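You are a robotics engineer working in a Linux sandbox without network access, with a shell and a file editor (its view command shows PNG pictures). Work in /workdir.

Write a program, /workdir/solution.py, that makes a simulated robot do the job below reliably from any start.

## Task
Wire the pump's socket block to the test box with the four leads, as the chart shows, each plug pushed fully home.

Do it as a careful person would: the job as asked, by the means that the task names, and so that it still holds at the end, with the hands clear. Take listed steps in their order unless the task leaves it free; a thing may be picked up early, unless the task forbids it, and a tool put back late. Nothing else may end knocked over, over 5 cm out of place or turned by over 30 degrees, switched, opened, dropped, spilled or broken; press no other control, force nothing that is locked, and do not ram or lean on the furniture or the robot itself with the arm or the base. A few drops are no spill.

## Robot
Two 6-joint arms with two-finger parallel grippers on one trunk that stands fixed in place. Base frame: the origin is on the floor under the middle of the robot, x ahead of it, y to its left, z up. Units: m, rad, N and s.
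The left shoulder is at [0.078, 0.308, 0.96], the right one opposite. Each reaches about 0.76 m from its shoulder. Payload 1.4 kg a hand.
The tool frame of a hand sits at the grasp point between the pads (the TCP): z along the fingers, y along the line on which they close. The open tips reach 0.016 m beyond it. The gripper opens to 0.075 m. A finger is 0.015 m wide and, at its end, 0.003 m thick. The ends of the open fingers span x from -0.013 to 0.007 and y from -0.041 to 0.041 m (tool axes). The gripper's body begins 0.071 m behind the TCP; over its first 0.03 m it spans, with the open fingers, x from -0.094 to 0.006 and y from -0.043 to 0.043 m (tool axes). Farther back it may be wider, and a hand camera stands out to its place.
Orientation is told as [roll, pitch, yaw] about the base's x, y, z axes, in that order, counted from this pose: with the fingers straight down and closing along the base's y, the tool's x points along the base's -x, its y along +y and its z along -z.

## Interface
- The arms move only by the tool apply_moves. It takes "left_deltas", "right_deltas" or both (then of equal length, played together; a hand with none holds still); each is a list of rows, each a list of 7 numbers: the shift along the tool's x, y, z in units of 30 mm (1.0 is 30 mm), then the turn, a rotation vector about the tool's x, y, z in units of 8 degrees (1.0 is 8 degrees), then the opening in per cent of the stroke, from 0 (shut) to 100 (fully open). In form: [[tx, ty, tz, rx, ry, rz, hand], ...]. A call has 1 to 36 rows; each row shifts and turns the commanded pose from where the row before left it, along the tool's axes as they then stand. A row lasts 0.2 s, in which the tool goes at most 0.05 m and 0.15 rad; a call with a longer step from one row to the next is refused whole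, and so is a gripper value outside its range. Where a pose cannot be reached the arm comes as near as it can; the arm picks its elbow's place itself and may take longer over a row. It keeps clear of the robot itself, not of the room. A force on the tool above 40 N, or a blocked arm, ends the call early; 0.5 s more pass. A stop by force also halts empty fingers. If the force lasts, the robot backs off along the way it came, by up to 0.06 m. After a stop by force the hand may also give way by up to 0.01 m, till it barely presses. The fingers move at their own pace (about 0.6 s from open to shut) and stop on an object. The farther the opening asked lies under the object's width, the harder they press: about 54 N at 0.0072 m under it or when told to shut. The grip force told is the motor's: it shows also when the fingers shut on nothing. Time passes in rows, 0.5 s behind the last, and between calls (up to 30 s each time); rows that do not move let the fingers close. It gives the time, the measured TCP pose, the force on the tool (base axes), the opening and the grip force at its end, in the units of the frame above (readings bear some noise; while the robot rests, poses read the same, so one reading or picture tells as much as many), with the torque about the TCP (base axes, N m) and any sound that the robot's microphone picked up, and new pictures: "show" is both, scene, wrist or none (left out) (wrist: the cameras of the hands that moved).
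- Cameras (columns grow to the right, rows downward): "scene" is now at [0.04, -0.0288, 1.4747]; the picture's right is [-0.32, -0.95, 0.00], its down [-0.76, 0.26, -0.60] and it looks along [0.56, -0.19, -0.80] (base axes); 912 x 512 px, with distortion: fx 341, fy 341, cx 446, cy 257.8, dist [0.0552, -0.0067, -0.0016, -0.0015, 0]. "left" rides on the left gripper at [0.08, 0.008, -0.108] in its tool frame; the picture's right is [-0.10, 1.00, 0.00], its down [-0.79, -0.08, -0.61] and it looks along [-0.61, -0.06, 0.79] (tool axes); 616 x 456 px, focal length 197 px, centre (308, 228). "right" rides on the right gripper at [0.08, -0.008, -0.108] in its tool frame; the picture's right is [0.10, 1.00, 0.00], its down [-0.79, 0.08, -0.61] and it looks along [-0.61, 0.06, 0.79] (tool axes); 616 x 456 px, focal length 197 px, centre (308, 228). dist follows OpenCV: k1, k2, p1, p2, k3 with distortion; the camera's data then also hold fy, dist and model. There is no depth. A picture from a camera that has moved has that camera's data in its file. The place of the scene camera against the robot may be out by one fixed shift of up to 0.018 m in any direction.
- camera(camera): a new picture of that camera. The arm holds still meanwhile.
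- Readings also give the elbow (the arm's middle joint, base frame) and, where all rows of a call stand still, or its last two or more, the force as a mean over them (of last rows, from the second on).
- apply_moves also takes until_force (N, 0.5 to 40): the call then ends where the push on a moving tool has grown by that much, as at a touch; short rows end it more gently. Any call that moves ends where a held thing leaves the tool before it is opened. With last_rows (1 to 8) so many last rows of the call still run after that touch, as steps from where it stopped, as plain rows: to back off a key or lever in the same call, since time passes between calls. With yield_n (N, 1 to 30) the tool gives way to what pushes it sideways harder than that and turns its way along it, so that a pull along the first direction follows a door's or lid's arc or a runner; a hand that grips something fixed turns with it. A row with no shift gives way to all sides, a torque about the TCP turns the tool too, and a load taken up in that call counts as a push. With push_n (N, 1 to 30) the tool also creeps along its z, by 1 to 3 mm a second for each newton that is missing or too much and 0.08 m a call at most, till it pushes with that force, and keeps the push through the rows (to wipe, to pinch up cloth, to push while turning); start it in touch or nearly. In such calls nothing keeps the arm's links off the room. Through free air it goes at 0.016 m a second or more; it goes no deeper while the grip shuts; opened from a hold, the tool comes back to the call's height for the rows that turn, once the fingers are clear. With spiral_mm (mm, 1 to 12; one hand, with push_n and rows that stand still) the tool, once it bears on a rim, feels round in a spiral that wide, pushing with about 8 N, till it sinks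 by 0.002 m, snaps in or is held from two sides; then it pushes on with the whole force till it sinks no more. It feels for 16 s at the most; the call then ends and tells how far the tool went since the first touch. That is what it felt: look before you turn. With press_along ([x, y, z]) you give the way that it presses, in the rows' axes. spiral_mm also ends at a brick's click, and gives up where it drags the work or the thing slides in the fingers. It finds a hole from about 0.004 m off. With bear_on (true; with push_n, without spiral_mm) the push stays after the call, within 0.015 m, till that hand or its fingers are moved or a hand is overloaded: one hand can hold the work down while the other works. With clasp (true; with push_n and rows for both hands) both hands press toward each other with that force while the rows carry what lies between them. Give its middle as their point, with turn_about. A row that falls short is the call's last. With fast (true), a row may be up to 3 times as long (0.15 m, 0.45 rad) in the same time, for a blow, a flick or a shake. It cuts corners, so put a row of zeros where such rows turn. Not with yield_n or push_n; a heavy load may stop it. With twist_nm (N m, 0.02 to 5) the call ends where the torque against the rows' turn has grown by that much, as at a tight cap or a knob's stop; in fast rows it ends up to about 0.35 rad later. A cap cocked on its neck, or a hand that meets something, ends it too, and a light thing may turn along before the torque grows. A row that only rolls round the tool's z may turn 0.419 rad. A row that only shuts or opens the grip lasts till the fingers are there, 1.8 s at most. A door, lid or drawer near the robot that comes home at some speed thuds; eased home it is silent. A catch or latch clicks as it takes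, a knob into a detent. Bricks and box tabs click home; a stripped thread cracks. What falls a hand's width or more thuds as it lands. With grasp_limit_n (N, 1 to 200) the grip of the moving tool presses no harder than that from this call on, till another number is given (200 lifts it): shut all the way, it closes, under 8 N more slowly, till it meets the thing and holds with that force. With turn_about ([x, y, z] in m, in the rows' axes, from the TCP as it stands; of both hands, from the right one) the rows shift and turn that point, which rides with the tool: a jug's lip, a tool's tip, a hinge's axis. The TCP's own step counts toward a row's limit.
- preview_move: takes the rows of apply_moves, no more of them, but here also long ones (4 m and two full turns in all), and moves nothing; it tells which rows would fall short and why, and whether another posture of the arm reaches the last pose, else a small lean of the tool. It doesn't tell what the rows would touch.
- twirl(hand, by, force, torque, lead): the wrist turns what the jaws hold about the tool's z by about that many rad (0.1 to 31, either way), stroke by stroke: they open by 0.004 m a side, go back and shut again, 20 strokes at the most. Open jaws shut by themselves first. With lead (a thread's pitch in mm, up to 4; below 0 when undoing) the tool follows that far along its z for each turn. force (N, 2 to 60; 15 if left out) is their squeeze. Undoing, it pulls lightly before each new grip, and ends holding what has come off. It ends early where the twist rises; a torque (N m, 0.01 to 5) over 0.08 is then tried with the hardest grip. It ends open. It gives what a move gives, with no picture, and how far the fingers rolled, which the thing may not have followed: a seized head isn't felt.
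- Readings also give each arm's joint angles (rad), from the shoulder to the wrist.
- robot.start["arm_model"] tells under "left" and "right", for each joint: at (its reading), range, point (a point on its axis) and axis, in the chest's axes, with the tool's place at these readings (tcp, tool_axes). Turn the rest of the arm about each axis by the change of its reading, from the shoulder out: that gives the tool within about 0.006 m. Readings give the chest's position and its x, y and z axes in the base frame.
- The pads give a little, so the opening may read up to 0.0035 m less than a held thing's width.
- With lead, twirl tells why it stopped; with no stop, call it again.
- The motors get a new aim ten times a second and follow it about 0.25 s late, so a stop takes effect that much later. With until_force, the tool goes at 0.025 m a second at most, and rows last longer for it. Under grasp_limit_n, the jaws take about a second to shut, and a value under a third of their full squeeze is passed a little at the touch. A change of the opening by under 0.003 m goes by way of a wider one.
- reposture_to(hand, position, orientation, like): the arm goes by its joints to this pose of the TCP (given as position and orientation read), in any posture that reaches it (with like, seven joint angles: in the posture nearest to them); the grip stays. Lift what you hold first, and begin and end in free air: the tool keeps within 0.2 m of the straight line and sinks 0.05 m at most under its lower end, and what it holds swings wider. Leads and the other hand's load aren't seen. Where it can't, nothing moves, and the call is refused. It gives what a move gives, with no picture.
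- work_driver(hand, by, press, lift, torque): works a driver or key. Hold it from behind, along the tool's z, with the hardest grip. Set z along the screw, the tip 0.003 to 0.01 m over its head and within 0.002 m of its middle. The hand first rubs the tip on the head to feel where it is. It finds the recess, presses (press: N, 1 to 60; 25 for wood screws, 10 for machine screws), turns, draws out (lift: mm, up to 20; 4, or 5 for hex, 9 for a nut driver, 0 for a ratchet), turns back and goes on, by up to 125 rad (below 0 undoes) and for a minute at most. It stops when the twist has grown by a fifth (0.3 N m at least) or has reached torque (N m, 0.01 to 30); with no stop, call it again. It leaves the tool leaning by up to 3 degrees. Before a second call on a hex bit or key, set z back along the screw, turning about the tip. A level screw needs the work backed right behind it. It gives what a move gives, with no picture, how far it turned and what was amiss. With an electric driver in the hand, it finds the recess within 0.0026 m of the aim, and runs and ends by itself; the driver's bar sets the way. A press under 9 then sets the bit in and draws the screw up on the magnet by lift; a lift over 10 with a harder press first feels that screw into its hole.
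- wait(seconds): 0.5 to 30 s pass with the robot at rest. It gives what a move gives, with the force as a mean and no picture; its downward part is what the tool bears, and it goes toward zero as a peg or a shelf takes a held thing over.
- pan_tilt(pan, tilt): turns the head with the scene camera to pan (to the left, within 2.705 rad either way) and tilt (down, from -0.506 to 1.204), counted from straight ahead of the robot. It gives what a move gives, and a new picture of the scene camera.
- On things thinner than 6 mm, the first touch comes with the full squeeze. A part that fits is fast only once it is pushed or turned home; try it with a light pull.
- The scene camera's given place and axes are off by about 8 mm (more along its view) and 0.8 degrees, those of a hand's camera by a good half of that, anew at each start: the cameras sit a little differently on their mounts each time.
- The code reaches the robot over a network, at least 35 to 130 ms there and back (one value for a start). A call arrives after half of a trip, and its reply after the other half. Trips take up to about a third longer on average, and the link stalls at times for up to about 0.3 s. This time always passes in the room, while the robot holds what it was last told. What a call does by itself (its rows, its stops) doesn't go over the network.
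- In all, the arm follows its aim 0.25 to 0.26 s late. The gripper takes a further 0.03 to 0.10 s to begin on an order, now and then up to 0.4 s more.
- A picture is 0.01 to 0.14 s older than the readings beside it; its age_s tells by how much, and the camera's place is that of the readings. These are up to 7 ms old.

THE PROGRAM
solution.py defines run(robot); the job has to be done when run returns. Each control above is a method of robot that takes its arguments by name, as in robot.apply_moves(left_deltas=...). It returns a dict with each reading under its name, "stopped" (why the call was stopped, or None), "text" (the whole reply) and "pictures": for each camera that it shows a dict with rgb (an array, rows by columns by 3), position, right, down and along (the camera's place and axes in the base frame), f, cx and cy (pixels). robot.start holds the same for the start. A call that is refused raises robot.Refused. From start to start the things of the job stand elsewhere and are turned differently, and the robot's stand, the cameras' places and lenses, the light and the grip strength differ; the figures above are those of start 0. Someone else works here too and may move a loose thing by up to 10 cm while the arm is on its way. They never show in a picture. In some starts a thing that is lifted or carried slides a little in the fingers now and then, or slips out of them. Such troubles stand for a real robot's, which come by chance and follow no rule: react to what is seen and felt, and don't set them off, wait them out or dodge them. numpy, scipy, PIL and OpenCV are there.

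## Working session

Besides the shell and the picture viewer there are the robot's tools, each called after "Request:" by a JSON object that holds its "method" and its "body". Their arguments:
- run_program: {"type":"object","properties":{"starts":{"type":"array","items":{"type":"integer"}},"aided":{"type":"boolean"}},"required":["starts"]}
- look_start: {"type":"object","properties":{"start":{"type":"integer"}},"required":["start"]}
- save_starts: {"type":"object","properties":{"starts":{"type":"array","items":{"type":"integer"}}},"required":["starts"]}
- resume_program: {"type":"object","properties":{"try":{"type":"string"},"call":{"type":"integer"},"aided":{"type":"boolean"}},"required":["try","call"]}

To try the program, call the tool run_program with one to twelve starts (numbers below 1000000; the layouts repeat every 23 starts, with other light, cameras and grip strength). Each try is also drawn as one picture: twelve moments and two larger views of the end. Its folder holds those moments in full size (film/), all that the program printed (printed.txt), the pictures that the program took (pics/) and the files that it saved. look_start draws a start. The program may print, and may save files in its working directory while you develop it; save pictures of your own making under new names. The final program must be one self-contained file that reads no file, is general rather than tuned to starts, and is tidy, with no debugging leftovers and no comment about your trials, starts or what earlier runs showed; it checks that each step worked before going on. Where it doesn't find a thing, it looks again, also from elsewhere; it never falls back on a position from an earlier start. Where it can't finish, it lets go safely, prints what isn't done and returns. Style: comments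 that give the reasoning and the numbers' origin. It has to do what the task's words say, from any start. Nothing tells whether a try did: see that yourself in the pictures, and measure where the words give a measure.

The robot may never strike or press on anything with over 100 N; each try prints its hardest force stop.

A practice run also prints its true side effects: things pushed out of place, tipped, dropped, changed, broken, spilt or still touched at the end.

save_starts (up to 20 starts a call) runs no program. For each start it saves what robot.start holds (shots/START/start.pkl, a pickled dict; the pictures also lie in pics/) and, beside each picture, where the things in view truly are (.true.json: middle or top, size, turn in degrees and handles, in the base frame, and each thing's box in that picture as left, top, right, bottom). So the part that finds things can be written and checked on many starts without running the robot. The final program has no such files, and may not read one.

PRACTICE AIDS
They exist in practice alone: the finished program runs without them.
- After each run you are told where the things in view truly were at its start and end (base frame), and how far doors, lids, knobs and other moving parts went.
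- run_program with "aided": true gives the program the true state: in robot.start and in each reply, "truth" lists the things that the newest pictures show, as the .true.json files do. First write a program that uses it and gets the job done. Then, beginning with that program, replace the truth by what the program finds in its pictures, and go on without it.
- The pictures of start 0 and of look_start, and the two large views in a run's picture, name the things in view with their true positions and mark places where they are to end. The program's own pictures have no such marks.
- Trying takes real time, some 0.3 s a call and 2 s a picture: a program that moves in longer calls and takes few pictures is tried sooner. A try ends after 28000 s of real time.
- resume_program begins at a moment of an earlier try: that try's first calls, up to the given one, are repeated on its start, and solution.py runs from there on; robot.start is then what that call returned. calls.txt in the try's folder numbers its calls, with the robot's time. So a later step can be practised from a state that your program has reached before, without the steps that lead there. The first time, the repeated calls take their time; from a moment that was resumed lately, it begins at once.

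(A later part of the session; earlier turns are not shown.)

```bash
cd /workdir; cat src/e_job.py
```

```text
# ---------------------------------------------------------------- the job
# Hand poses of the left arm, mirrored for the right: x, y from the middle, z (m), heading, tilt, roll (deg).
MOUNT_VIEW = (-0.15, 0.14, 0.04, 0, 8, 0)  # shows the fingertips against the bare bench
PANEL_VIEWS = [(-0.14, 0.10, 0.10, 0, 25, 0), (-0.11, 0.02, 0.05, 10, 20, -25), (-0.07, 0.01, 0.03, 0, 45, -20),
               (-0.07, 0.13, 0.03, 0, 45, 0), (-0.08, 0.20, 0.05, -5, 40, 20), (-0.05, 0.22, 0.17, -10, 20, 0),
               (-0.12, 0.27, 0.10, -25, 25, 0), (-0.05, 0.30, 0.05, -30, 44, 0)]
BENCH_VIEWS = [(-0.02, 0.38, 0.20, 0, 18, 0), (-0.10, 0.25, 0.14, 0, 8, 0), (-0.11, 0.04, 0.12, 0, 8, -10),
               (-0.10, 0.48, 0.16, 0, 8, 0), (0.02, 0.52, 0.18, 10, 22, 0), (0.06, 0.40, 0.13, -35, 20, 0)]
SOCKET_VIEW = (-0.07, 0.12, 0.07, 0, 15, 0)
HOVER = 0.06  # from this high the hand's camera has a good look at what the fingers are to take
FACE = 0.004  # x of the pin's tip when it touches a ring; home is 13.6 mm farther in
CABLE_GRIP = 0.0012  # shut no farther, the pads hold the thin cable without squeezing it out below
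CARGO = np.c_[carry(HELD, [[0, 0, 0], [0.015, 0, 0], [0.03, 0, 0]]), [PLUG_RADIUS] * 3]


def raised(hand, height):
    """The hand lifted within the plane between its fingers, so that they pass what lies there."""
    return shifted(hand, *(height * unit(UP - hand[2, 1] * hand[:3, 1])))


class Job:
    def __init__(self, robot):
        self.robot, self.faces = robot, Faces()
        self.arms = [Arm(robot, "left"), Arm(robot, "right")]
        self.arms[0].other, self.arms[1].other = self.arms[::-1]
        self.panel = self.active = None
        self.home = {}  # the sockets whose plug is known to be home, with the count of pops heard by then
        self.tried = []  # what has been tried, and where
        self.hints = {}  # where a lead's loose plug was left, to look there first

    # ---- getting about
    def spot(self, arm, x, y, z, heading, tilt, roll):
        return frame(hand_axes(arm.sign * rad(heading), rad(tilt), arm.sign * rad(roll)), [x, MIDDLE + arm.sign * y, z])

    def solids(self):
        """Boxes round the fixed things, the trunk, and the plugs that are in with their drooping cables."""
        x, y = inv(self.panel)[:2, 3]
        boxes = [*FIXTURES, [-1, x + 0.17, y - 0.36, y + 0.36, 0.2]]
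        for y in (seat(socket)[1, 3] for socket in self.faces.filled):
            boxes += [[-0.046, 0.0, y - 0.008, y + 0.008, 0.008], [-0.09, 0.0, y - 0.012, y + 0.012, -0.005]]
        return np.array(boxes)

    def obstacles(self):
        """What a free move stays clear of: also the leads on the bench."""
        return np.array([*self.solids(), [BENCH_EDGE, 0.5, -1, 1, BENCH + 0.015]])

    def park(self, arm):
        rest = arm.base @ frame(hand_axes(0, rad(15)), [0.30, arm.sign * 0.5, 1.0])
        return any(arm.travel(rest, self.obstacles()) for _ in range(2))

    def go(self, arm, goal, opening=STROKE):
        """Takes an empty hand to a pose, with the other one out of its way."""
        if self.active not in (None, arm) and not self.park(self.active):
            note("PARK FAILED")
            return False
        self.active, arm.opening, arm.trim = arm, opening, np.eye(4)
        return arm.travel(goal, self.obstacles())

    def sight(self, view):
        return Sight(view, [seat(socket) for socket in self.faces.filled])

    def align(self, arm):
        """Takes a picture near the panel, and trims the arm's poses to agree with it."""
        view = arm.look()
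        pose, model, _ = self.faces.locate(view, view.pose, 0.004, 0.01)
        note("      align", len(model), gap(view.pose, pose) * K6)
        if len(model) >= 5:
            arm.trim, view.pose = pose @ inv(view.pose) @ arm.trim, pose
        return view

    # ---- finding the panel and the arms' errors
    def find_panel(self):
        """Finds the panel with the head's camera, which looks about if the first picture doesn't show it."""
        panel, match = self.faces.search(View(self.robot.start["pictures"]["scene"]))
        for pan in (0.0, -0.3, 0.3):
            if match < 0.5:
                panel, match = self.faces.search(View(self.robot.pan_tilt(pan=pan, tilt=0.9)["pictures"]["scene"]))
        note("match %.2f" % match)
        if match >= 0.5:
            self.panel = panel
            for arm in self.arms:
                arm.base = inv(panel)
        return match >= 0.5

    def calibrate(self, arm):
        """Shows the panel to a hand's camera from many postures, and fits the arm's errors to that."""
        base, mount = inv(self.panel), arm.mount
        arm.base = base
        for _ in range(2):
            for place in PANEL_VIEWS:
                # The head's camera may misjudge the distance by 4 cm, so the near views wait for a far one.
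                if (arm.sightings or place[0] < -0.1) and self.go(arm, self.spot(arm, *place)):
                    view = arm.look()
                    for nearer in (0.0, 0.025, -0.025, 0.05, -0.05):
                        _, model, seen = self.faces.locate(view, shifted(view.pose, x=nearer), 0.03, 0.06)
                        if len(model) >= 9:
                            arm.sightings.append((arm.angles, view, model, seen))
                            arm.calibrate(base, mount)
                            break
            if len(arm.sightings) >= 6 and self.go(arm, self.spot(arm, *MOUNT_VIEW)):
                arm.calibrate(base, arm.find_mount(arm.look(), mount))
                note(arm.side, "n %d" % len(arm.sightings), arm.fitted * 1000, gap(mount, arm.mount) * K6)
                self.panel = inv(arm.base)
                return True
        return False

    def find_covered(self, arm):
        """The leads on an arm's side that should wait, as a later one lies on them and would be hooked and towed."""
        if not self.go(arm, self.spot(arm, *BENCH_VIEWS[0])):
            return set()
        sight = self.sight(arm.look())
        note("covering", ["%s-%s %.0f" % (colour, later, sight.covering(colour, later)) for colour, later in combinations(CHART, 2)])
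        return {colour for colour, later in combinations(CHART, 2) if sight.covering(colour, later) > 15}

    # ---- choosing
    def roll_for(self, arm, socket):
        """The least roll about the plug with which an arm reaches a socket with its elbow bent enough to push.

        Beside a plug that is in, there is room for 35 degrees.
        """
        beside = any(0 < arm.sign * (SOCKETS[socket] - SOCKETS[other]) < 90 for other in self.faces.filled)
        for roll in -arm.sign * rad([0, 10, 20, 30, 35] + ([] if beside else [45, 55, 65])):
            if arm.posture(seat(socket, roll) @ inv(HELD), 0.95) is not None:
                return roll
        return None

    def regret(self, kind, pose):
        """What has been tried at a place costs more each time."""
        return sum(1.5 for tried, place in self.tried
                   if tried == kind and norm(place[:2, 3] - pose[:2, 3]) < 0.015 and abs(place[:3, 0] @ pose[:3, 0]) > 0.85)

    def choose(self, colour, socket):
        """Looks for a lead from one place after another, till there is something promising to do."""
        hint = self.hints.pop(colour, [0.1, MIDDLE + (0.38 if colour in ("green", "blue") else -0.38)])
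        views = [(arm, self.spot(arm, *place)) for place in BENCH_VIEWS for arm in self.arms]
        # The other arm's views come last, as changing arms takes time.
        views.sort(key=lambda item: norm(item[1][:2, 3] - hint) + 0.3 * (item[0].sign * (hint[1] - MIDDLE) < 0))
        options = []
        for count, (arm, pose) in enumerate(views):
            if self.go(arm, pose):
                note("view", arm.side, pp(pose))
                options += Outlook(self, self.sight(arm.look()), colour, socket).options()
                note("   truth", tp(colour))
            if any(option[0] < 1.0 + 0.7 * count for option in options):
                break
        return cheapest(options)

    # ---- handling
    def pinch(self, arm, hand, opening):
        """Sets the fingertips down on the bench and shuts them. Sideways they would wedge there, so they aim first."""
        if not arm.settle(shifted(hand, z=0.016), [0.003, 0.002, 0.004]):
            return False
        st(arm, "   near", shifted(hand, z=0.016))
        arm.move(shifted(arm.pose, z=hand[2, 3] - 0.004 - arm.pose[2, 3]), pace=0.004)
        st(arm, "   down", hand)
        return arm.grip(opening)

    def let_go(self, arm, opening):
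        arm.grip(opening)
        arm.cargo = np.zeros((0, 4))
        arm.move(raised(arm.pose, 0.045))

    def drag(self, arm, colour, piece, hand, goal):
        """Pinches a cable and drags it, low over the bench, with its plugs trailing."""
        self.tried.append(("pinch", piece))
        self.hints[colour] = piece[:2, 3]
        if not self.go(arm, shifted(hand, z=HOVER), CABLE_OPENING):
            return
        sight, across = self.sight(arm.look()), np.linspace(-0.009, 0.009, 19)
        strip = carry(piece, np.dstack([*np.meshgrid(np.linspace(-0.005, 0.005, 5), across), np.zeros((19, 5))]))
        profile = sight.view.sample(sight.images[colour], strip).mean(1)
        note("   profile", profile * 10)
        if profile.max() < 0.3:
            return
        shut = self.pinch(arm, shifted(hand, *piece[:3, 1] * (profile @ across / profile.sum())), CABLE_GRIP)
        st(arm, "   pinched")
        if shut and arm.width < 0.005:
            for pose in between(shifted(arm.pose, z=0.012), [shifted(goal, z=0.012)], 0.04):
                # The arm gives 15 mm under some 6 N: then the cable is caught, and more could pull a plug out.
                if not arm.move(shifted(arm.pose, z=pose[2, 3] - arm.pose[2, 3]), pose) or norm(gap(arm.pose, pose)[:3]) > 0.015:
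                    note("   SNAG")
                    break
            arm.move(shifted(arm.pose, z=goal[2, 3] + 0.004 - arm.pose[2, 3]))
            self.hints[colour] = arm.pose[:2, 3] + [0.08, 0]
        st(arm, "   dragged")
        self.let_go(arm, CABLE_OPENING)

    def fit_plug(self, arm, colour, socket, plug, hand):
        """Takes a plug and pushes it home, or else puts it back."""
        self.tried.append(("take", plug))
        self.hints[colour] = plug[:2, 3]
        if not self.pick(arm, colour, plug, hand):
            return
        place, roll = arm.pose, self.roll_for(arm, socket)
        stage = frame(hand_axes(0, TILT, roll), [STAGE, seat(socket)[1, 3], 0.05])
        if arm.move(shifted(place, z=0.05)) and self.carry(arm, stage) and self.insert(arm, colour, socket, roll):
            self.faces.filled[socket] = colour
            self.let_go(arm, PLUG_OPENING)
        elif self.holds(arm):
            self.put_back(arm, place)
        else:
            note("   LOST")
            self.hints[colour] = arm.pose[:2, 3]
            self.let_go(arm, PLUG_OPENING)

    def pick(self, arm, colour, plug, hand):
        if not self.go(arm, shifted(hand, z=HOVER), PLUG_OPENING):
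            return False
        # The plug may have been moved meanwhile, and from here the arm's own errors cancel.
        sight, first = self.sight(arm.look()), np.r_[plug[:2, 3], heading_of(plug)]
        step, agreement = sight.fit(colour, lambda x: lying(*(first + x)), np.array([0.005, 0.005, 0.2]))
        note("   hover", pp(lying(*(first + step))), "%.2f" % agreement, "truth", tp(colour))
        if agreement < 0.55:
            self.tried.append(("look", plug))
            return False
        plug = lying(*(first + step))
        way = cheapest(grasps(sight, plug, [arm], self.solids()))
        if way is None:
            return False
        shut = self.pinch(arm, way[2], 0.0)
        st(arm, "   shut")
        if not (shut and self.holds(arm)):
            self.let_go(arm, PLUG_OPENING)
            return False
        arm.cargo = CARGO
        arm.ahead = np.clip(carry(inv(arm.pose @ HELD), plug[:3, 3])[0], -0.008, 0.008)
        return True

    def holds(self, arm):
        """Whether there is a barrel between the fingers, and no more: the pads give, so 14 mm reads as 12."""
        return 0.0095 < arm.width < 0.0138

    def carry(self, arm, goal):
        """Brings a plug to goal round the corner of the boxes, so that its cable doesn't fall over them."""
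        ways, beside = [goal], max(arm.pose, goal, key=lambda pose: abs(pose[1, 3] - MIDDLE))
        if beside[0, 3] > -0.06 and abs(beside[1, 3] - MIDDLE) > 0.25:
            ways.insert(0, frame(hand_axes(0, TILT), [STAGE, np.clip(beside[1, 3], MIDDLE - 0.3, MIDDLE + 0.3), 0.05]))
        done = all(self.holds(arm) and arm.travel(way, self.obstacles(), 0.025) for way in ways)
        st(arm, "   carried %s" % done)
        return done and self.holds(arm)

    def put_back(self, arm, place):
        """Lays a plug down where it was taken or, if there is no way back, in front of where it is."""
        note("   PUT BACK")
        if arm.pose[0, 3] > STAGE + 0.01 and abs(arm.pose[1, 3] - MIDDLE) < 0.245:
            arm.move(shifted(arm.pose, x=-0.03), shifted(arm.pose, x=STAGE - arm.pose[0, 3], z=0.05 - arm.pose[2, 3]))
        arm.trim = np.eye(4)
        if not self.carry(arm, shifted(place, z=0.05)):
            place = frame(hand_axes(heading_of(arm.pose), TILT), [*arm.pose[:2, 3], place[2, 3]])
        if self.holds(arm) and arm.move(shifted(place, z=0.02)):
            arm.move(shifted(place, z=0.002), pace=0.004)
        self.let_go(arm, PLUG_OPENING)

    def insert(self, arm, colour, socket, roll):
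        """Finds the hole by feel and pushes the plug home.

        The pin's place in the hand is least sure up and down. So it is set on the ring above the
        hole, and slides down under a light push till it drops in. Sideways the hole takes it from
        2.5 mm off; later tries search wider.
        """
        mouth = frame(turn([roll, 0, 0]), panel_point(SOCKETS[socket]) + [FACE, 0, 0])
        axes, tip, face = hand_axes(0, TILT, roll), carry(HELD, [PLUG_TIP + arm.ahead, 0, 0]), 0.0

        def at(*point):
            return frame(axes, carry(mouth, point) - axes @ tip)

        def where():
            return carry(inv(mouth) @ arm.pose, tip)

        def held(x):
            return HELD @ frame(turn([0, x[2], 0]), [arm.ahead + x[0], 0, x[1]])

        arm.move(at(-0.035, 0, 0.01))
        for aside, span in ((0, 0.0045), (0, 0.008), (0.0025, 0.007), (-0.0025, 0.007)):
            # The plug may have slid or tipped in the fingers, so each try begins with a look at it.
            if not (self.holds(arm) and arm.move(at(face - 0.022, 0, 0.005))):
                return False
            sight = self.sight(self.align(arm))
            slip, agreement = sight.fit(colour, lambda x: arm.pose @ held(x), np.array([0.001, 0.002, 0.1]))
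            note("   in hand", slip * [1000, 1000, 57.3], "%.2f" % agreement, "ahead %.1f" % (arm.ahead * 1000), "true", in_hand(arm, colour))
            trust = np.clip((agreement - 0.5) / 0.35, 0, 1)
            if not -rad(10) < trust * slip[2] < rad(14):
                return False
            span += min((1 - trust) * abs(slip[1] - PLUG_TIP * slip[2]), 0.003)
            axes = hand_axes(0, TILT + np.clip(trust * slip[2] - rad(3), 0, rad(7)), roll)
            tip = carry(held(trust * slip * [0, 1, 1]), [PLUG_TIP, 0, 0])

            arm.settle(at(face - 0.006, aside, span), [0.004, 0.0012, 0.0025])
            note("      before", where() * 1000)
            arm.move(at(face + 0.002, aside, span), pace=0.003)
            for _ in range(8):  # creep on till 2 N no longer move the pin
                face = where()[0]
                arm.move(at(face + 0.001, aside, span), push=[2, 0, 0], at=tip)
                note("      creep", where() * 1000)
                if where()[0] < face + 0.001 or not self.holds(arm):
                    break
            self.align(arm)
            face = where()[0]
            note("   touch", where() * 1000, "true", in_hand(arm, colour))
            for _ in range(8 if self.holds(arm) else 0):  # slide down till it drops in, catches, or has passed the hole
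                height = where()[2]
                arm.move(at(face, aside, height - 0.004), pace=0.001, push=mouth[:3, :3] @ [2, 0, -1.2], at=tip)
                note("      slide", where() * 1000)
                if where()[0] > face + 0.002 or where()[2] < -span or (height < span - 0.002 and where()[2] > height - 0.0005):
                    break
            if self.holds(arm):
                arm.move(at(*where()), push=[8, 0, 0], at=tip)
                self.align(arm)
            note("   8 N", where() * 1000, "true", in_hand(arm, colour))
            if self.holds(arm) and where()[0] > face + 0.002:
                snapped = self.press(arm, socket, axes, tip)
                note("   pressed", (where() - [face, 0, 0]) * 1000, snapped)
                if snapped or where()[0] > face + 0.006:
                    return True
        return False

    def press(self, arm, socket, axes, tip):
        """Pushes till the plug is heard to snap in, which takes 14 to 20 N, once more for its last 2 mm, and eases off."""
        snaps = arm.heard.count("snap")
        for force in (17, 20, 22, 24, 24):
            caught = arm.heard.count("snap") > snaps
            if self.holds(arm):
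                arm.move(frame(axes, arm.pose[:3, 3] + [0.001, 0, 0]), push=[20 if caught else force, 0, 0], at=tip)
                st(arm, "   f %d" % force)
            if caught:
                break
        arm.move(frame(axes, arm.pose[:3, 3]))
        self.align(arm)
        if arm.heard.count("snap") > snaps:
            self.home[socket] = self.pops()
        return arm.heard.count("snap") > snaps

    # ---- checking
    def pops(self):
        """How often a plug has been heard to come out of its catch."""
        return sum(arm.heard.count("pop") for arm in self.arms)

    def standing_out(self, sight, socket):
        """How well a plug shows in a socket, and how far from home; that is good to some 5 mm."""
        out, agreement = sight.fit(self.faces.filled[socket], lambda x: seat(socket, out=x[0]), np.array([0.005]))
        note("   seated", socket, out * 1000, "%.2f" % agreement, "truth", tp(self.faces.filled[socket]))
        return agreement, out[0]

    def press_again(self, socket, out):
        """Takes a plug that is in its socket afresh and presses it. If it looks home and doesn't give, it is home."""
        note("== again", socket, out)
        for arm in sorted(self.arms, key=lambda arm: -arm.sign * (seat(socket)[1, 3] - MIDDLE)):
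            roll = self.roll_for(arm, socket)
            if roll is not None:
                hand = seat(socket, roll, max(out - 0.002, 0)) @ inv(HELD)
                if self.go(arm, raised(hand, 0.045), PLUG_OPENING):
                    self.align(arm)
                    if arm.settle(raised(hand, 0.02), [0.002, 0.0015, 0.004]) and arm.move(hand, pace=0.004) and arm.grip(0.0):
                        before, held = arm.pose[0, 3], self.holds(arm)
                        self.press(arm, socket, hand[:3, :3], carry(HELD, [PLUG_TIP, 0, 0]))
                        st(arm, "   again %.1f" % (1000 * (arm.pose[0, 3] - before)))
                        if held and out < 0.006 and arm.pose[0, 3] < before + 0.002:
                            self.home[socket] = self.pops()
                    self.let_go(arm, PLUG_OPENING)
                return

    def inspect(self):
        """Looks at the plugs from both sides. One that is gone is forgotten; one that may not be home is pressed again."""
        sights = [self.sight(self.align(arm)) for arm in self.arms[::-1] if self.go(arm, self.spot(arm, *SOCKET_VIEW))]
        for socket in list(self.faces.filled) if sights else []:
            outs = [out for agreement, out in (self.standing_out(sight, socket) for sight in sights) if agreement > 0.5]
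            sure = self.home.get(socket) == self.pops()
            if not outs and not sure:
                del self.faces.filled[socket]
            elif outs and (not sure or min(outs) > 0.007):
                self.home.pop(socket, None)
                self.press_again(socket, np.mean(outs))

    def undone(self):
        return [(colour, socket) for colour in CHART for socket in CHART[colour] if self.home.get(socket) != self.pops()]

    def wire(self, colour, socket):
        """Works on a lead till a plug of it is in that socket, or nothing more comes to mind."""
        for _ in range(10):
            if socket in self.faces.filled:
                return True
            note("==", colour, socket)
            option = self.choose(colour, socket)
            if option is None:
                break
            _, action, arguments = option
            note("  do", action.__name__, "%.2f" % option[0], arguments[0].side, [pp(x) for x in arguments if isinstance(x, np.ndarray)])
            action(*arguments)
        return socket in self.faces.filled

    def work(self):
        if not self.find_panel():
            print("The socket panel was not found.")
            return
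        for arm in self.arms:
            self.park(arm)
        covered = set()
        for arm in self.arms[::-1]:
            if not self.calibrate(arm):
                print(f"The {arm.side} hand's camera did not get a good enough look at the panel.")
                return
            covered |= self.find_covered(arm)
        for _ in range(3):
            for colour in sorted(CHART, key=lambda colour: colour in covered):
                all(self.wire(colour, socket) for socket in CHART[colour])
            self.inspect()
            if not self.undone():
                break

    def withdraw(self):
        """Lays down whatever is still held, and takes the hands clear."""
        for arm in sorted(self.arms, key=lambda arm: arm is not self.active) if self.panel is not None else []:
            if len(arm.cargo):
                self.put_back(arm, grasp_of(lying(STAGE, arm.pose[1, 3], 0)))
            elif arm.width < CABLE_OPENING / 2:
                self.let_go(arm, PLUG_OPENING)
            self.park(arm)


def run(robot):
    job = Job(robot)
    try:
        job.work()
    except robot.Refused as refusal:
        print("The robot refused a move:", refusal)
    job.withdraw()
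    for colour, socket in job.undone():
        print(f"Not done: the {colour} lead is not known to be home in {socket}.")
    if not job.undone():
        print("All four leads are wired as the chart shows, and their plugs are home.")
```

```bash
cd /workdir; cat src/c_leads.py src/d_plan.py
```

```text
# ---------------------------------------------------------------- seeing the leads
# Each colour in the plane of (red - green, blue - green), after dividing by the bench's own colour:
# its direction and tolerance (deg), and its strength in a pixel that is half lead and half bench.
TINTS = {"red": (2, 16, 0.75), "yellow": (-36, 22, 0.55), "blue": (96, 35, 0.45), "green": (-144, 40, 0.24)}
# A plug along its own x, from the barrel's middle: barrel, sleeve, first bit of cable (from, to, radius).
PLUG_PARTS = np.array([[-18, 18, 7], [-28, -18, 3.75], [-36, -28, 2.4]]) * MM
PLUG_RADIUS, PLUG_TIP, SLEEVE, CABLE_RADIUS = 0.007, 0.034, 0.028, 0.0024
ABOUT = np.diag([-1.0, -1.0, 1.0, 1.0])  # turns a lying thing end for end
RING = np.array([[0, np.cos(a), np.sin(a)] for a in np.arange(12) * np.pi / 6])
PLUG_RINGS = np.array([np.r_[RING * radius + [back, 0, 0], RING * radius + [front, 0, 0]] for back, front, radius in PLUG_PARTS])
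CELL, MAP_REACH = 0.0015, 0.42


def lying(x, y, heading, radius=PLUG_RADIUS):
    """The pose of a plug or a piece of cable that lies on the bench."""
    return frame(turn([0, 0, heading]), [x, y, BENCH + radius])


def plug_cover(view, pose, pixels, blur):
    return np.max([cover(part, pixels, blur) for part in view.pixels(carry(pose, PLUG_RINGS))], axis=0)


def plug_stencils():
    """For every 15 degrees of heading, a kernel that favours a barrel with a cable behind and nothing around."""
    rows, columns = (np.indices((71, 71)) - 35) * CELL / MM
    for heading in rad(np.arange(0, 360, 15)):
        x = rows * np.cos(heading) + columns * np.sin(heading)
        y = np.abs(columns * np.cos(heading) - rows * np.sin(heading))
        zones = [(1.0, (np.abs(x) < 17) & (y > 3) & (y < 6.5)), (0.3, (x > -40) & (x < -22) & (y < 2.5)),
                 (-0.4, (np.abs(x) < 20) & (y > 12) & (y < 16)), (-0.5, (x > 30) & (x < 44) & (y < 6))]
        yield heading, sum(weight * zone / zone.sum() for weight, zone in zones).astype(np.float32)


STENCILS = list(plug_stencils())


class Sight:
    """What a picture shows of the leads: for each colour an image from 0 to 1, and the same as a map of the bench."""

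    def __init__(self, view, seated):
        self.view = view
        rgb = cv2.GaussianBlur(view.rgb.astype(np.float32), (0, 0), 0.6)
        red, green, blue = rgb.transpose(2, 0, 1)
        bench = np.median(rgb[(green > 1.25 * red) & (green > 1.1 * blue) & (green > 45)], axis=0).astype(np.float32)
        red, green, blue = (rgb / bench).transpose(2, 0, 1)
        chroma = (red - green + 1j * (blue - green)) / ((red + green + blue) / 3 + 0.15)
        self.images = {}
        for colour, (direction, tolerance, half) in TINTS.items():
            astray = np.angle(chroma * np.exp(-1j * rad(direction))) / rad(tolerance)
            strength = np.clip(0.5 + (np.abs(chroma) / half - 1) / 1.3, 0, 1)
            self.images[colour] = (strength * np.clip(1.5 * (1 - astray ** 2), 0, 1)).astype(np.float32)
        # The dark faces mirror the bench in the green lead's tint, but are far dimmer.
        self.images["green"] *= np.clip((green - 0.35) / 0.2, 0, 1)
        self.bench = np.clip(2 - np.abs(chroma) / 0.14, 0, 1) * np.clip((green - 0.3) / 0.2, 0, 1)

        eye = view.pose[:3, 3]
        self.corner = np.array([BENCH_EDGE, eye[1] - MAP_REACH])
        rows, columns = np.indices((round(0.58 / CELL), round(2 * MAP_REACH / CELL)))
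        grid = np.dstack([self.corner[0] + rows * CELL, self.corner[1] + columns * CELL, np.full(rows.shape, BENCH + 0.005)])
        at = view.pixels(grid).astype(np.float32)
        self.known = np.uint8((norm(grid - eye, axis=2) < 0.62) & (np.abs(at - view.centre) < view.centre).all(2))
        tall = [np.array(list(product(box[:2], box[2:4], (BENCH, box[4])))) for box in FIXTURES if box[4] > BENCH + 0.012]
        for corners in tall + [carry(plug, 1.2 * PLUG_RINGS.reshape(-1, 3)) for plug in seated]:
            self.blank(self.known, self.ground(corners))
        self.maps = {colour: cv2.remap(image, at[..., 0], at[..., 1], cv2.INTER_LINEAR) * self.known
                     for colour, image in self.images.items()}

    def ground(self, points):
        """The places on the maps that these points cover."""
        eye = self.view.pose[:3, 3]
        return eye + (points - eye) * (eye[2] - BENCH - 0.005) / np.maximum(eye[2] - points[:, 2:], 0.003)

    def blank(self, chart, points):
        """Clears a map within the outline round some points."""
        cells = (points[:, :2] - self.corner)[:, ::-1] / CELL
        cv2.fillConvexPoly(chart, cv2.convexHull(cells.round().astype(np.int32)), 0)

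    def at(self, chart, points):
        """A map's values at a two-dimensional array of points."""
        cells = ((points[..., :2] - self.corner) / CELL).astype(np.float32)
        return cv2.remap(chart, cells[..., 1], cells[..., 0], cv2.INTER_LINEAR)

    def fit(self, colour, placed, spread):
        """Fits a plug's outline to the picture. placed(x) is its pose, spread that of x round zero.

        Returns x and how well outline and colour agree, from 0 to 1. What is neither this colour
        nor the bench may hide the plug, and counts for little.
        """
        x, image = np.zeros(len(spread)), self.images[colour]
        for blur, margin in ((1.2, 7), (0.5, 3)):
            near = np.zeros(image.shape, np.uint8)
            for part in self.view.pixels(carry(placed(x), PLUG_RINGS)):
                cv2.fillConvexPoly(near, cv2.convexHull(part.round().astype(np.int32)), 1)
            rows, columns = np.nonzero(cv2.dilate(near, np.ones((2 * margin + 1,) * 2)))
            if not 60 < len(rows) < 20000:
                return x, 0.0
            pixels, seen = np.c_[columns, rows].astype(float), image[rows, columns]
            weight = np.clip(seen + self.bench[rows, columns], 0.3, 1)

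            def misfit(x):
                return np.r_[weight * (plug_cover(self.view, placed(x * spread), pixels, blur) - seen), 0.5 * x]

            x = least_squares(misfit, x / spread + 1e-3, max_nfev=7, xtol=2e-3).x * spread
        model = plug_cover(self.view, placed(x), pixels, blur)
        return x, weight @ np.minimum(model, seen) / (weight @ np.maximum(model, seen))

    def plugs(self, colour):
        """The plugs of a colour that lie on the bench, as (agreement, pose), the clearest first."""
        scores = np.array([cv2.filter2D(self.maps[colour], -1, stencil) for _, stencil in STENCILS])
        best, found = scores.max(0), []
        for _ in range(4):
            row, column = np.unravel_index(np.argmax(best), best.shape)
            if best[row, column] < 0.45:
                break
            first = np.r_[self.corner + CELL * np.array([row, column]), STENCILS[scores[:, row, column].argmax()][0]]
            step, agreement = self.fit(colour, lambda x: lying(*(first + x)), np.array([0.005, 0.005, 0.3]))
            pose = lying(*(first + step))
            found.append((agreement, pose))
            self.blank(best, carry(pose, [[x, y, 0] for x in (-0.05, 0.03) for y in (-0.009, 0.009)]))
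            cv2.circle(best, (int(column), int(row)), 5, 0, -1)
        found.sort(key=lambda item: -item[0])
        return [(agreement, pose) for i, (agreement, pose) in enumerate(found)
                if not any((np.abs(carry(inv(other), pose[:3, 3])[:2]) < [0.034, 0.009]).all() for _, other in found[:i])]

    def trace(self, colour, plug):
        """Poses every 10 mm along the cable from a plug's sleeve on, each with its x toward that plug."""
        point, heading, line = carry(plug, [-SLEEVE, 0, 0]), heading_of(plug) + np.pi, []
        turns = rad(np.arange(-45, 46, 3))
        for _ in range(38):
            rays = point + np.linspace(0.004, 0.022, 7)[:, None, None] * along(heading + turns)
            strength = self.at(self.maps[colour], rays).mean(0) * (1 - 0.25 * turns ** 2)
            if strength.max() < 0.18:
                break
            weights = np.maximum(strength - 0.85 * strength.max(), 0)
            heading += turns @ weights / weights.sum()
            point = point + 0.01 * along(heading)
            line.append(lying(*point[:2], heading + np.pi, CABLE_RADIUS))
        return line

    def passing(self, colour):
        """Where on the maps a cable passes, also where it is hidden: it shows within 7 to 15 mm on two opposite sides."""
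        rows, columns = np.indices((21, 21)) - 10
        rays = []
        for x, y, _ in along(rad(np.arange(0, 360, 15))):
            ray = (rows * x + columns * y > 4.5) & (np.hypot(rows, columns) < 10) & (np.abs(columns * x - rows * y) < 0.8)
            rays.append(cv2.filter2D(self.maps[colour], -1, np.float32(ray / ray.sum())) > 0.4)
        return (np.array(rays) & (np.roll(rays, 11, 0) | np.roll(rays, 12, 0))).any(0)

    def covering(self, colour, other):
        """How much of a lead another one hides where they cross, less the reverse, in mm^2. A crossing makes about 23."""
        return (self.maps[other] - self.maps[colour])[self.passing(colour) & self.passing(other)].sum() * (CELL / MM) ** 2

    def crowding(self, hand, half, plug, ignored=None):
        """From 0 to 1, how much lies where the fingers are to come down beside a thing of that half width."""
        x, y = np.meshgrid(np.linspace(-0.008, 0.008, 5), half + np.array([0.003, 0.006, 0.009, 0.012]))
        ground = lying(*carry(hand, HEEL)[:2], heading_of(hand), 0.003)
        worst = 0.0
        for side in (1, -1):
            points = carry(ground, np.dstack([x, side * y, 0 * x]))
            leads = np.max([self.view.sample(image, points) for colour, image in self.images.items() if colour != ignored], axis=0)
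            if plug is not None:
                own = plug_cover(self.view, plug, self.view.pixels(points).reshape(-1, 2), 1.0)
                leads = leads * (own.reshape(x.shape) < 0.15)
            worst = max(worst, (leads * [[1.0], [1.0], [0.7], [0.3]]).max(0).mean())
        return worst


# ---------------------------------------------------------------- choosing what to do next
# The chart. Earth goes on first, then the leads that lie next to the boxes, as they are in the others' way.
# Each lead goes first into the socket that is nearer to where it lies.
CHART = {"green": ("EARTH", "PE"), "yellow": ("12 uF", "Z"), "blue": ("V", "N"), "red": ("L", "U")}
MIDDLE = -0.205  # y of the panel's middle; the boxes end 0.245 m to either side of it
# The fingers' front edge slopes by 44 degrees: at this tilt it is upright and clears the faces,
# and the camera still clears the bench.
TILT = rad(44)
PLUG_OPENING, CABLE_OPENING = 0.026, 0.022  # 6 mm and 8 mm to spare on either side
CABLE_LENGTH = 0.40
HOME = -0.016  # x of a barrel's middle when its front is against the socket
STAGE = -0.09  # x of the hand where a carried plug is lined up with its socket

# One end of a lead: how doubtful it is, its plug's pose, its traced cable, and whether the plug itself shows.
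End = namedtuple("End", "doubt plug line seen")


def cheapest(ways, default=None):
    return min(ways, key=lambda way: way[0], default=default)


def astride(thing, tilt, swing=0.0):
    """The hand's pose with its fingertips on the bench, on either side of a lying thing's origin."""
    axes = hand_axes(heading_of(thing) + swing, tilt)
    return frame(axes, [*thing[:2, 3], BENCH] - axes @ HEEL)


def grasp_of(plug, swing=0.0):
    """The fingers take the barrel just behind its middle, so that they stay off the face when it is home."""
    return astride(plug @ frame(np.eye(3), [-0.004, 0, 0]), TILT, swing)


HELD = inv(grasp_of(lying(0, 0, 0))) @ lying(0, 0, 0)  # a plug's pose in tool axes


def seat(socket, roll=0.0, out=0.0):
    """The pose of a plug in a socket."""
    return frame(turn([roll, 0, 0]), panel_point(SOCKETS[socket]) + [HOME - out, 0, 0])


def trailing(plug, anchor, length):
    """Where a plug comes to lie when that much of its cable is drawn to an anchor, like a string."""
    sleeve = plug[:2, 3] - SLEEVE * plug[:2, 0]
    travel = norm(sleeve - anchor) - length
    if travel <= 0:
        return plug
    way = unit(sleeve - anchor)
    facing = unit(plug[:2, 0] + np.expm1(travel / 0.04) * way)
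    return lying(*(sleeve - travel * way + SLEEVE * facing), np.arctan2(facing[1], facing[0]))


def towed(plug, socket):
    """Where a plug is drawn, round the boxes' corner if need be, when its mate is carried to a socket."""
    anchor, length = np.array([STAGE - 0.05, seat(socket)[1, 3]]), CABLE_LENGTH - 0.01
    side = np.sign(plug[1, 3] - MIDDLE)
    to_corner, to_plug = [-0.005, MIDDLE + side * 0.245] - anchor, plug[:2, 3] - anchor
    if plug[0, 3] > 0 and side * (to_corner[0] * to_plug[1] - to_corner[1] * to_plug[0]) < 0:
        anchor, length = anchor + to_corner, length - norm(to_corner)
    return trailing(plug, anchor, length)


def grasps(sight, plug, arms, solids):
    """Ways to take a plug that shows, as (cost, arm, hand pose). The fingers turn it straight as they shut."""
    for swing in rad([0, -10, 10, -20, 20]):
        hand = grasp_of(plug, swing)
        room = clearances(hand, hand_balls(PLUG_OPENING), solids).min()
        for arm in arms if room > 0.004 else []:
            angles = arm.posture(hand, 0.8)
            if angles is not None:
                awkward = abs(swing) + 40 * max(0.014 - room, 0) + 0.5 * max(1.3 - angles[2], 0)
                yield awkward + 4 * sight.crowding(hand, PLUG_RADIUS, plug), arm, hand


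class Outlook:
    """Weighs what can be done about one lead, as one picture shows it. A drag costs about 1.

    The hand needs 0.17 m of free bench behind a plug, and room at its sides. A plug that lacks
    it, lies too far away, or would be towed against a box by its mate, is first dragged out by its cable.
    """

    def __init__(self, job, sight, colour, socket):
        self.job, self.sight, self.colour, self.socket = job, sight, colour, socket
        self.solids, self.foreseen = job.solids(), {}
        self.able = [arm for arm in job.arms if job.roll_for(arm, socket) is not None]
        self.seated = [seat(socket) for socket in CHART[colour] if socket in job.faces.filled]
        self.ends = sorted(self.find_ends(), key=lambda end: end.doubt)[:2 - len(self.seated)]
        self.takes = [cheapest(grasps(sight, end.plug, self.able if end.seen else [], self.solids), (np.inf, None, None))
                      for end in self.ends]
        self.takes = [(cost + job.regret("take", end.plug), arm, hand) for end, (cost, arm, hand) in zip(self.ends, self.takes)]

    def find_ends(self):
        """The plugs in sight, and one that is guessed from where the cable of a known one runs out."""
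        ends = []
        for agreement, plug in self.sight.plugs(self.colour):
            line = self.sight.trace(self.colour, plug)
            # A plug agrees with its outline by 0.65 or more; a raised cable, which looks thick, by up to 0.6.
            doubt = 25 * max(0.67 - agreement, 0) + 0.5 * max(3 - len(line), 0) + self.job.regret("look", plug)
            note("   seen", self.colour, pp(plug), "%.2f" % agreement, len(line), "doubt %.1f" % doubt)
            if doubt < 4:
                ends.append(End(doubt, plug, line, True))
        if self.seated:
            start, on = self.sight.ground(carry(self.seated[0], [[-SLEEVE - 0.008, 0, 0], [-SLEEVE - 0.025, 0, -0.003]]))
            facing = unit(start - on)
            line = self.sight.trace(self.colour, lying(*(start + SLEEVE * facing)[:2], np.arctan2(facing[1], facing[0])))
        else:
            line = cheapest(ends).line if ends else []
        if len(line) >= 22:
            line = [piece @ ABOUT for piece in line[::-1]]
            rest = min(CABLE_LENGTH - 0.01 * len(line), 0.06)
            unseen = [line[0] @ frame(np.eye(3), [x, 0, 0]) for x in np.arange(rest, 0.005, -0.01)]
            plug = lying(*carry(line[0], [rest + SLEEVE, 0, 0])[:2], heading_of(line[0]))
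            ends.append(End(2.5, plug, [None] * len(unseen) + line, False))
        return ends

    def hard(self, plug):
        """The cost of a plug that can't be taken: more than a drag, and the more the farther it is from a good place."""
        side = 1 if plug[1, 3] > MIDDLE else -1
        beside = any(arm.sign == side for arm in self.able)
        haven = [-0.02, MIDDLE + side * 0.36] if beside else [-0.13, MIDDLE - side * 0.15]
        return 2.6 + 4 * norm(plug[:2, 3] - haven)

    def prospect(self, plug):
        """The cost of taking a plug at a place that is only foreseen, and so gets wider margins."""
        cell = tuple(np.round([plug[0, 3] / 0.015, plug[1, 3] / 0.015, heading_of(plug) / 0.2]))
        if cell not in self.foreseen:
            hand, costs = grasp_of(plug), [self.hard(plug)]
            room = clearances(hand, hand_balls(PLUG_OPENING), self.solids).min()
            for angles in (arm.posture(hand, 1.0) for arm in self.able if room > 0.012):
                if angles is not None:
                    costs.append(30 * max(0.035 - room, 0) + max(1.3 - angles[2], 0) + 0.25 * abs(heading_of(plug))
                                 + 5 * max(-0.05 - plug[0, 3], 0) + self.sight.crowding(hand, 0.012, None, self.colour))
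            self.foreseen[cell] = min(costs)
        return self.foreseen[cell]

    def orders(self, plugs):
        """With the loose plugs at these places: for each, the cost of taking it first and its mate after it."""
        def cost(i, plug, later):
            as_seen = self.takes[i][0] + later if plug is self.ends[i].plug else np.inf
            return min(as_seen, self.prospect(plug) if later or plug is not self.ends[i].plug else self.hard(plug))

        return [cost(i, first, 0) + sum(cost(j, towed(mate, self.socket), 1) for j, mate in enumerate(plugs) if j != i)
                for i, first in enumerate(plugs)]

    def pinch(self, piece, plug):
        """The best way to pinch a piece of cable, as (cost, arm, hand pose), or None."""
        ways = []
        for about, swing, tilt in product((0, np.pi), rad([0, -25, 25]), rad([20, 10, 35])):
            hand = astride(piece, tilt, about + swing)
            room = clearances(hand, hand_balls(CABLE_OPENING), self.solids).min()
            if room > 0.006 and np.cos(heading_of(hand)) > -0.35:
                ways.append((0.7 * abs(swing) + 0.4 * abs(tilt - rad(20)) + 30 * max(0.015 - room, 0), hand))
        for cost, hand in sorted(ways, key=lambda way: way[0]):
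            for arm in sorted(self.job.arms, key=lambda arm: -arm.sign * (piece[1, 3] - MIDDLE)):
                if arm.posture(hand, 0.8) is not None:
                    crowd = self.sight.crowding(astride(piece, TILT), CABLE_RADIUS + 0.0015, plug)
                    return cost + 4 * crowd + self.job.regret("pinch", piece), arm, hand
        return None

    def drags(self):
        """Ways to drag the lead, as (cost, arm, piece of cable, hand at the pinch and at the end, cable to spare)."""
        for i, end in enumerate(self.ends):
            for count, piece in list(enumerate(end.line, 1))[1:22:2]:
                way = None if piece is None else self.pinch(piece, end.plug if end.seen else None)
                if way is None:
                    continue
                cost, arm, hand = way
                lengths = [0.01 * count if j == i else CABLE_LENGTH - 0.01 * count for j in range(len(self.ends))]
                for facing, far in product(rad(np.arange(-135, 136, 22.5)), (0.04, 0.07, 0.11, 0.15, 0.19, 0.24)):
                    shift = -far * along(facing)
                    # Near its plug the cable is turned along the way, so that the plug trails straight.
                    twist = np.clip(np.angle(np.exp(1j * (facing - heading_of(piece)))), -0.6, 0.6) * (count < 12)
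                    held = nudged(piece, np.r_[shift, 0, 0, twist])
                    if (held[0, 3] > BENCH_EDGE + 0.04 and abs(held[1, 3] - MIDDLE) < 0.53 and
                            all(norm(held[:2, 3] - plug[:2, 3]) < CABLE_LENGTH - 0.01 * count - 0.02 for plug in self.seated)):
                        # The first 30 mm on either side of the fingers stay straight.
                        stiff = [min(length, 0.03) * (1 if j == i else -1) for j, length in enumerate(lengths)]
                        plugs = [trailing(other.plug, carry(held, [x, 0, 0])[:2], length - abs(x))
                                 for other, length, x in zip(self.ends, lengths, stiff)]
                        if any(norm(plug[:2, 3] - other.plug[:2, 3]) > 0.02 for plug, other in zip(plugs, self.ends)):
                            yield (0.7 + cost + 1.5 * far + min(self.orders(plugs)), arm, piece, hand,
                                   nudged(hand, np.r_[shift, 0, 0, twist]), plugs[i])

    def options(self):
        """What to do, as (cost, method, its arguments). The cost counts from the lead as it lies now."""
        if not self.ends:
            return
        orders = self.orders([end.plug for end in self.ends])
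        doubt = sum(end.doubt for end in self.ends) + 3 * (2 - len(self.seated) - len(self.ends))
        note("   orders", np.array(orders), np.array([take[0] for take in self.takes]), [pp(end.plug) for end in self.ends if not end.seen])
        for end, order, (cost, arm, hand) in zip(self.ends, orders, self.takes):
            if arm is not None:
                extra = max(cost - self.hard(end.plug), 0)
                yield doubt + extra + order - min(orders), self.job.fit_plug, (arm, self.colour, self.socket, end.plug, hand)
        if min(orders) > 1.3:
            balls = hand_balls(CABLE_OPENING)
            for cost, arm, piece, hand, goal, plug in sorted(self.drags(), key=lambda way: way[0]):
                if (min(clearances(pose, balls, self.solids).min() for pose in between(hand, [goal], 0.02)) > 0.004
                        and arm.posture(goal, 0.7) is not None):
                    note("   drag", "%.1f" % cost, pp(hand), pp(goal), "->", pp(plug))
                    yield doubt + cost - min(orders), self.job.drag, (arm, self.colour, piece, hand, goal)
                    break
```

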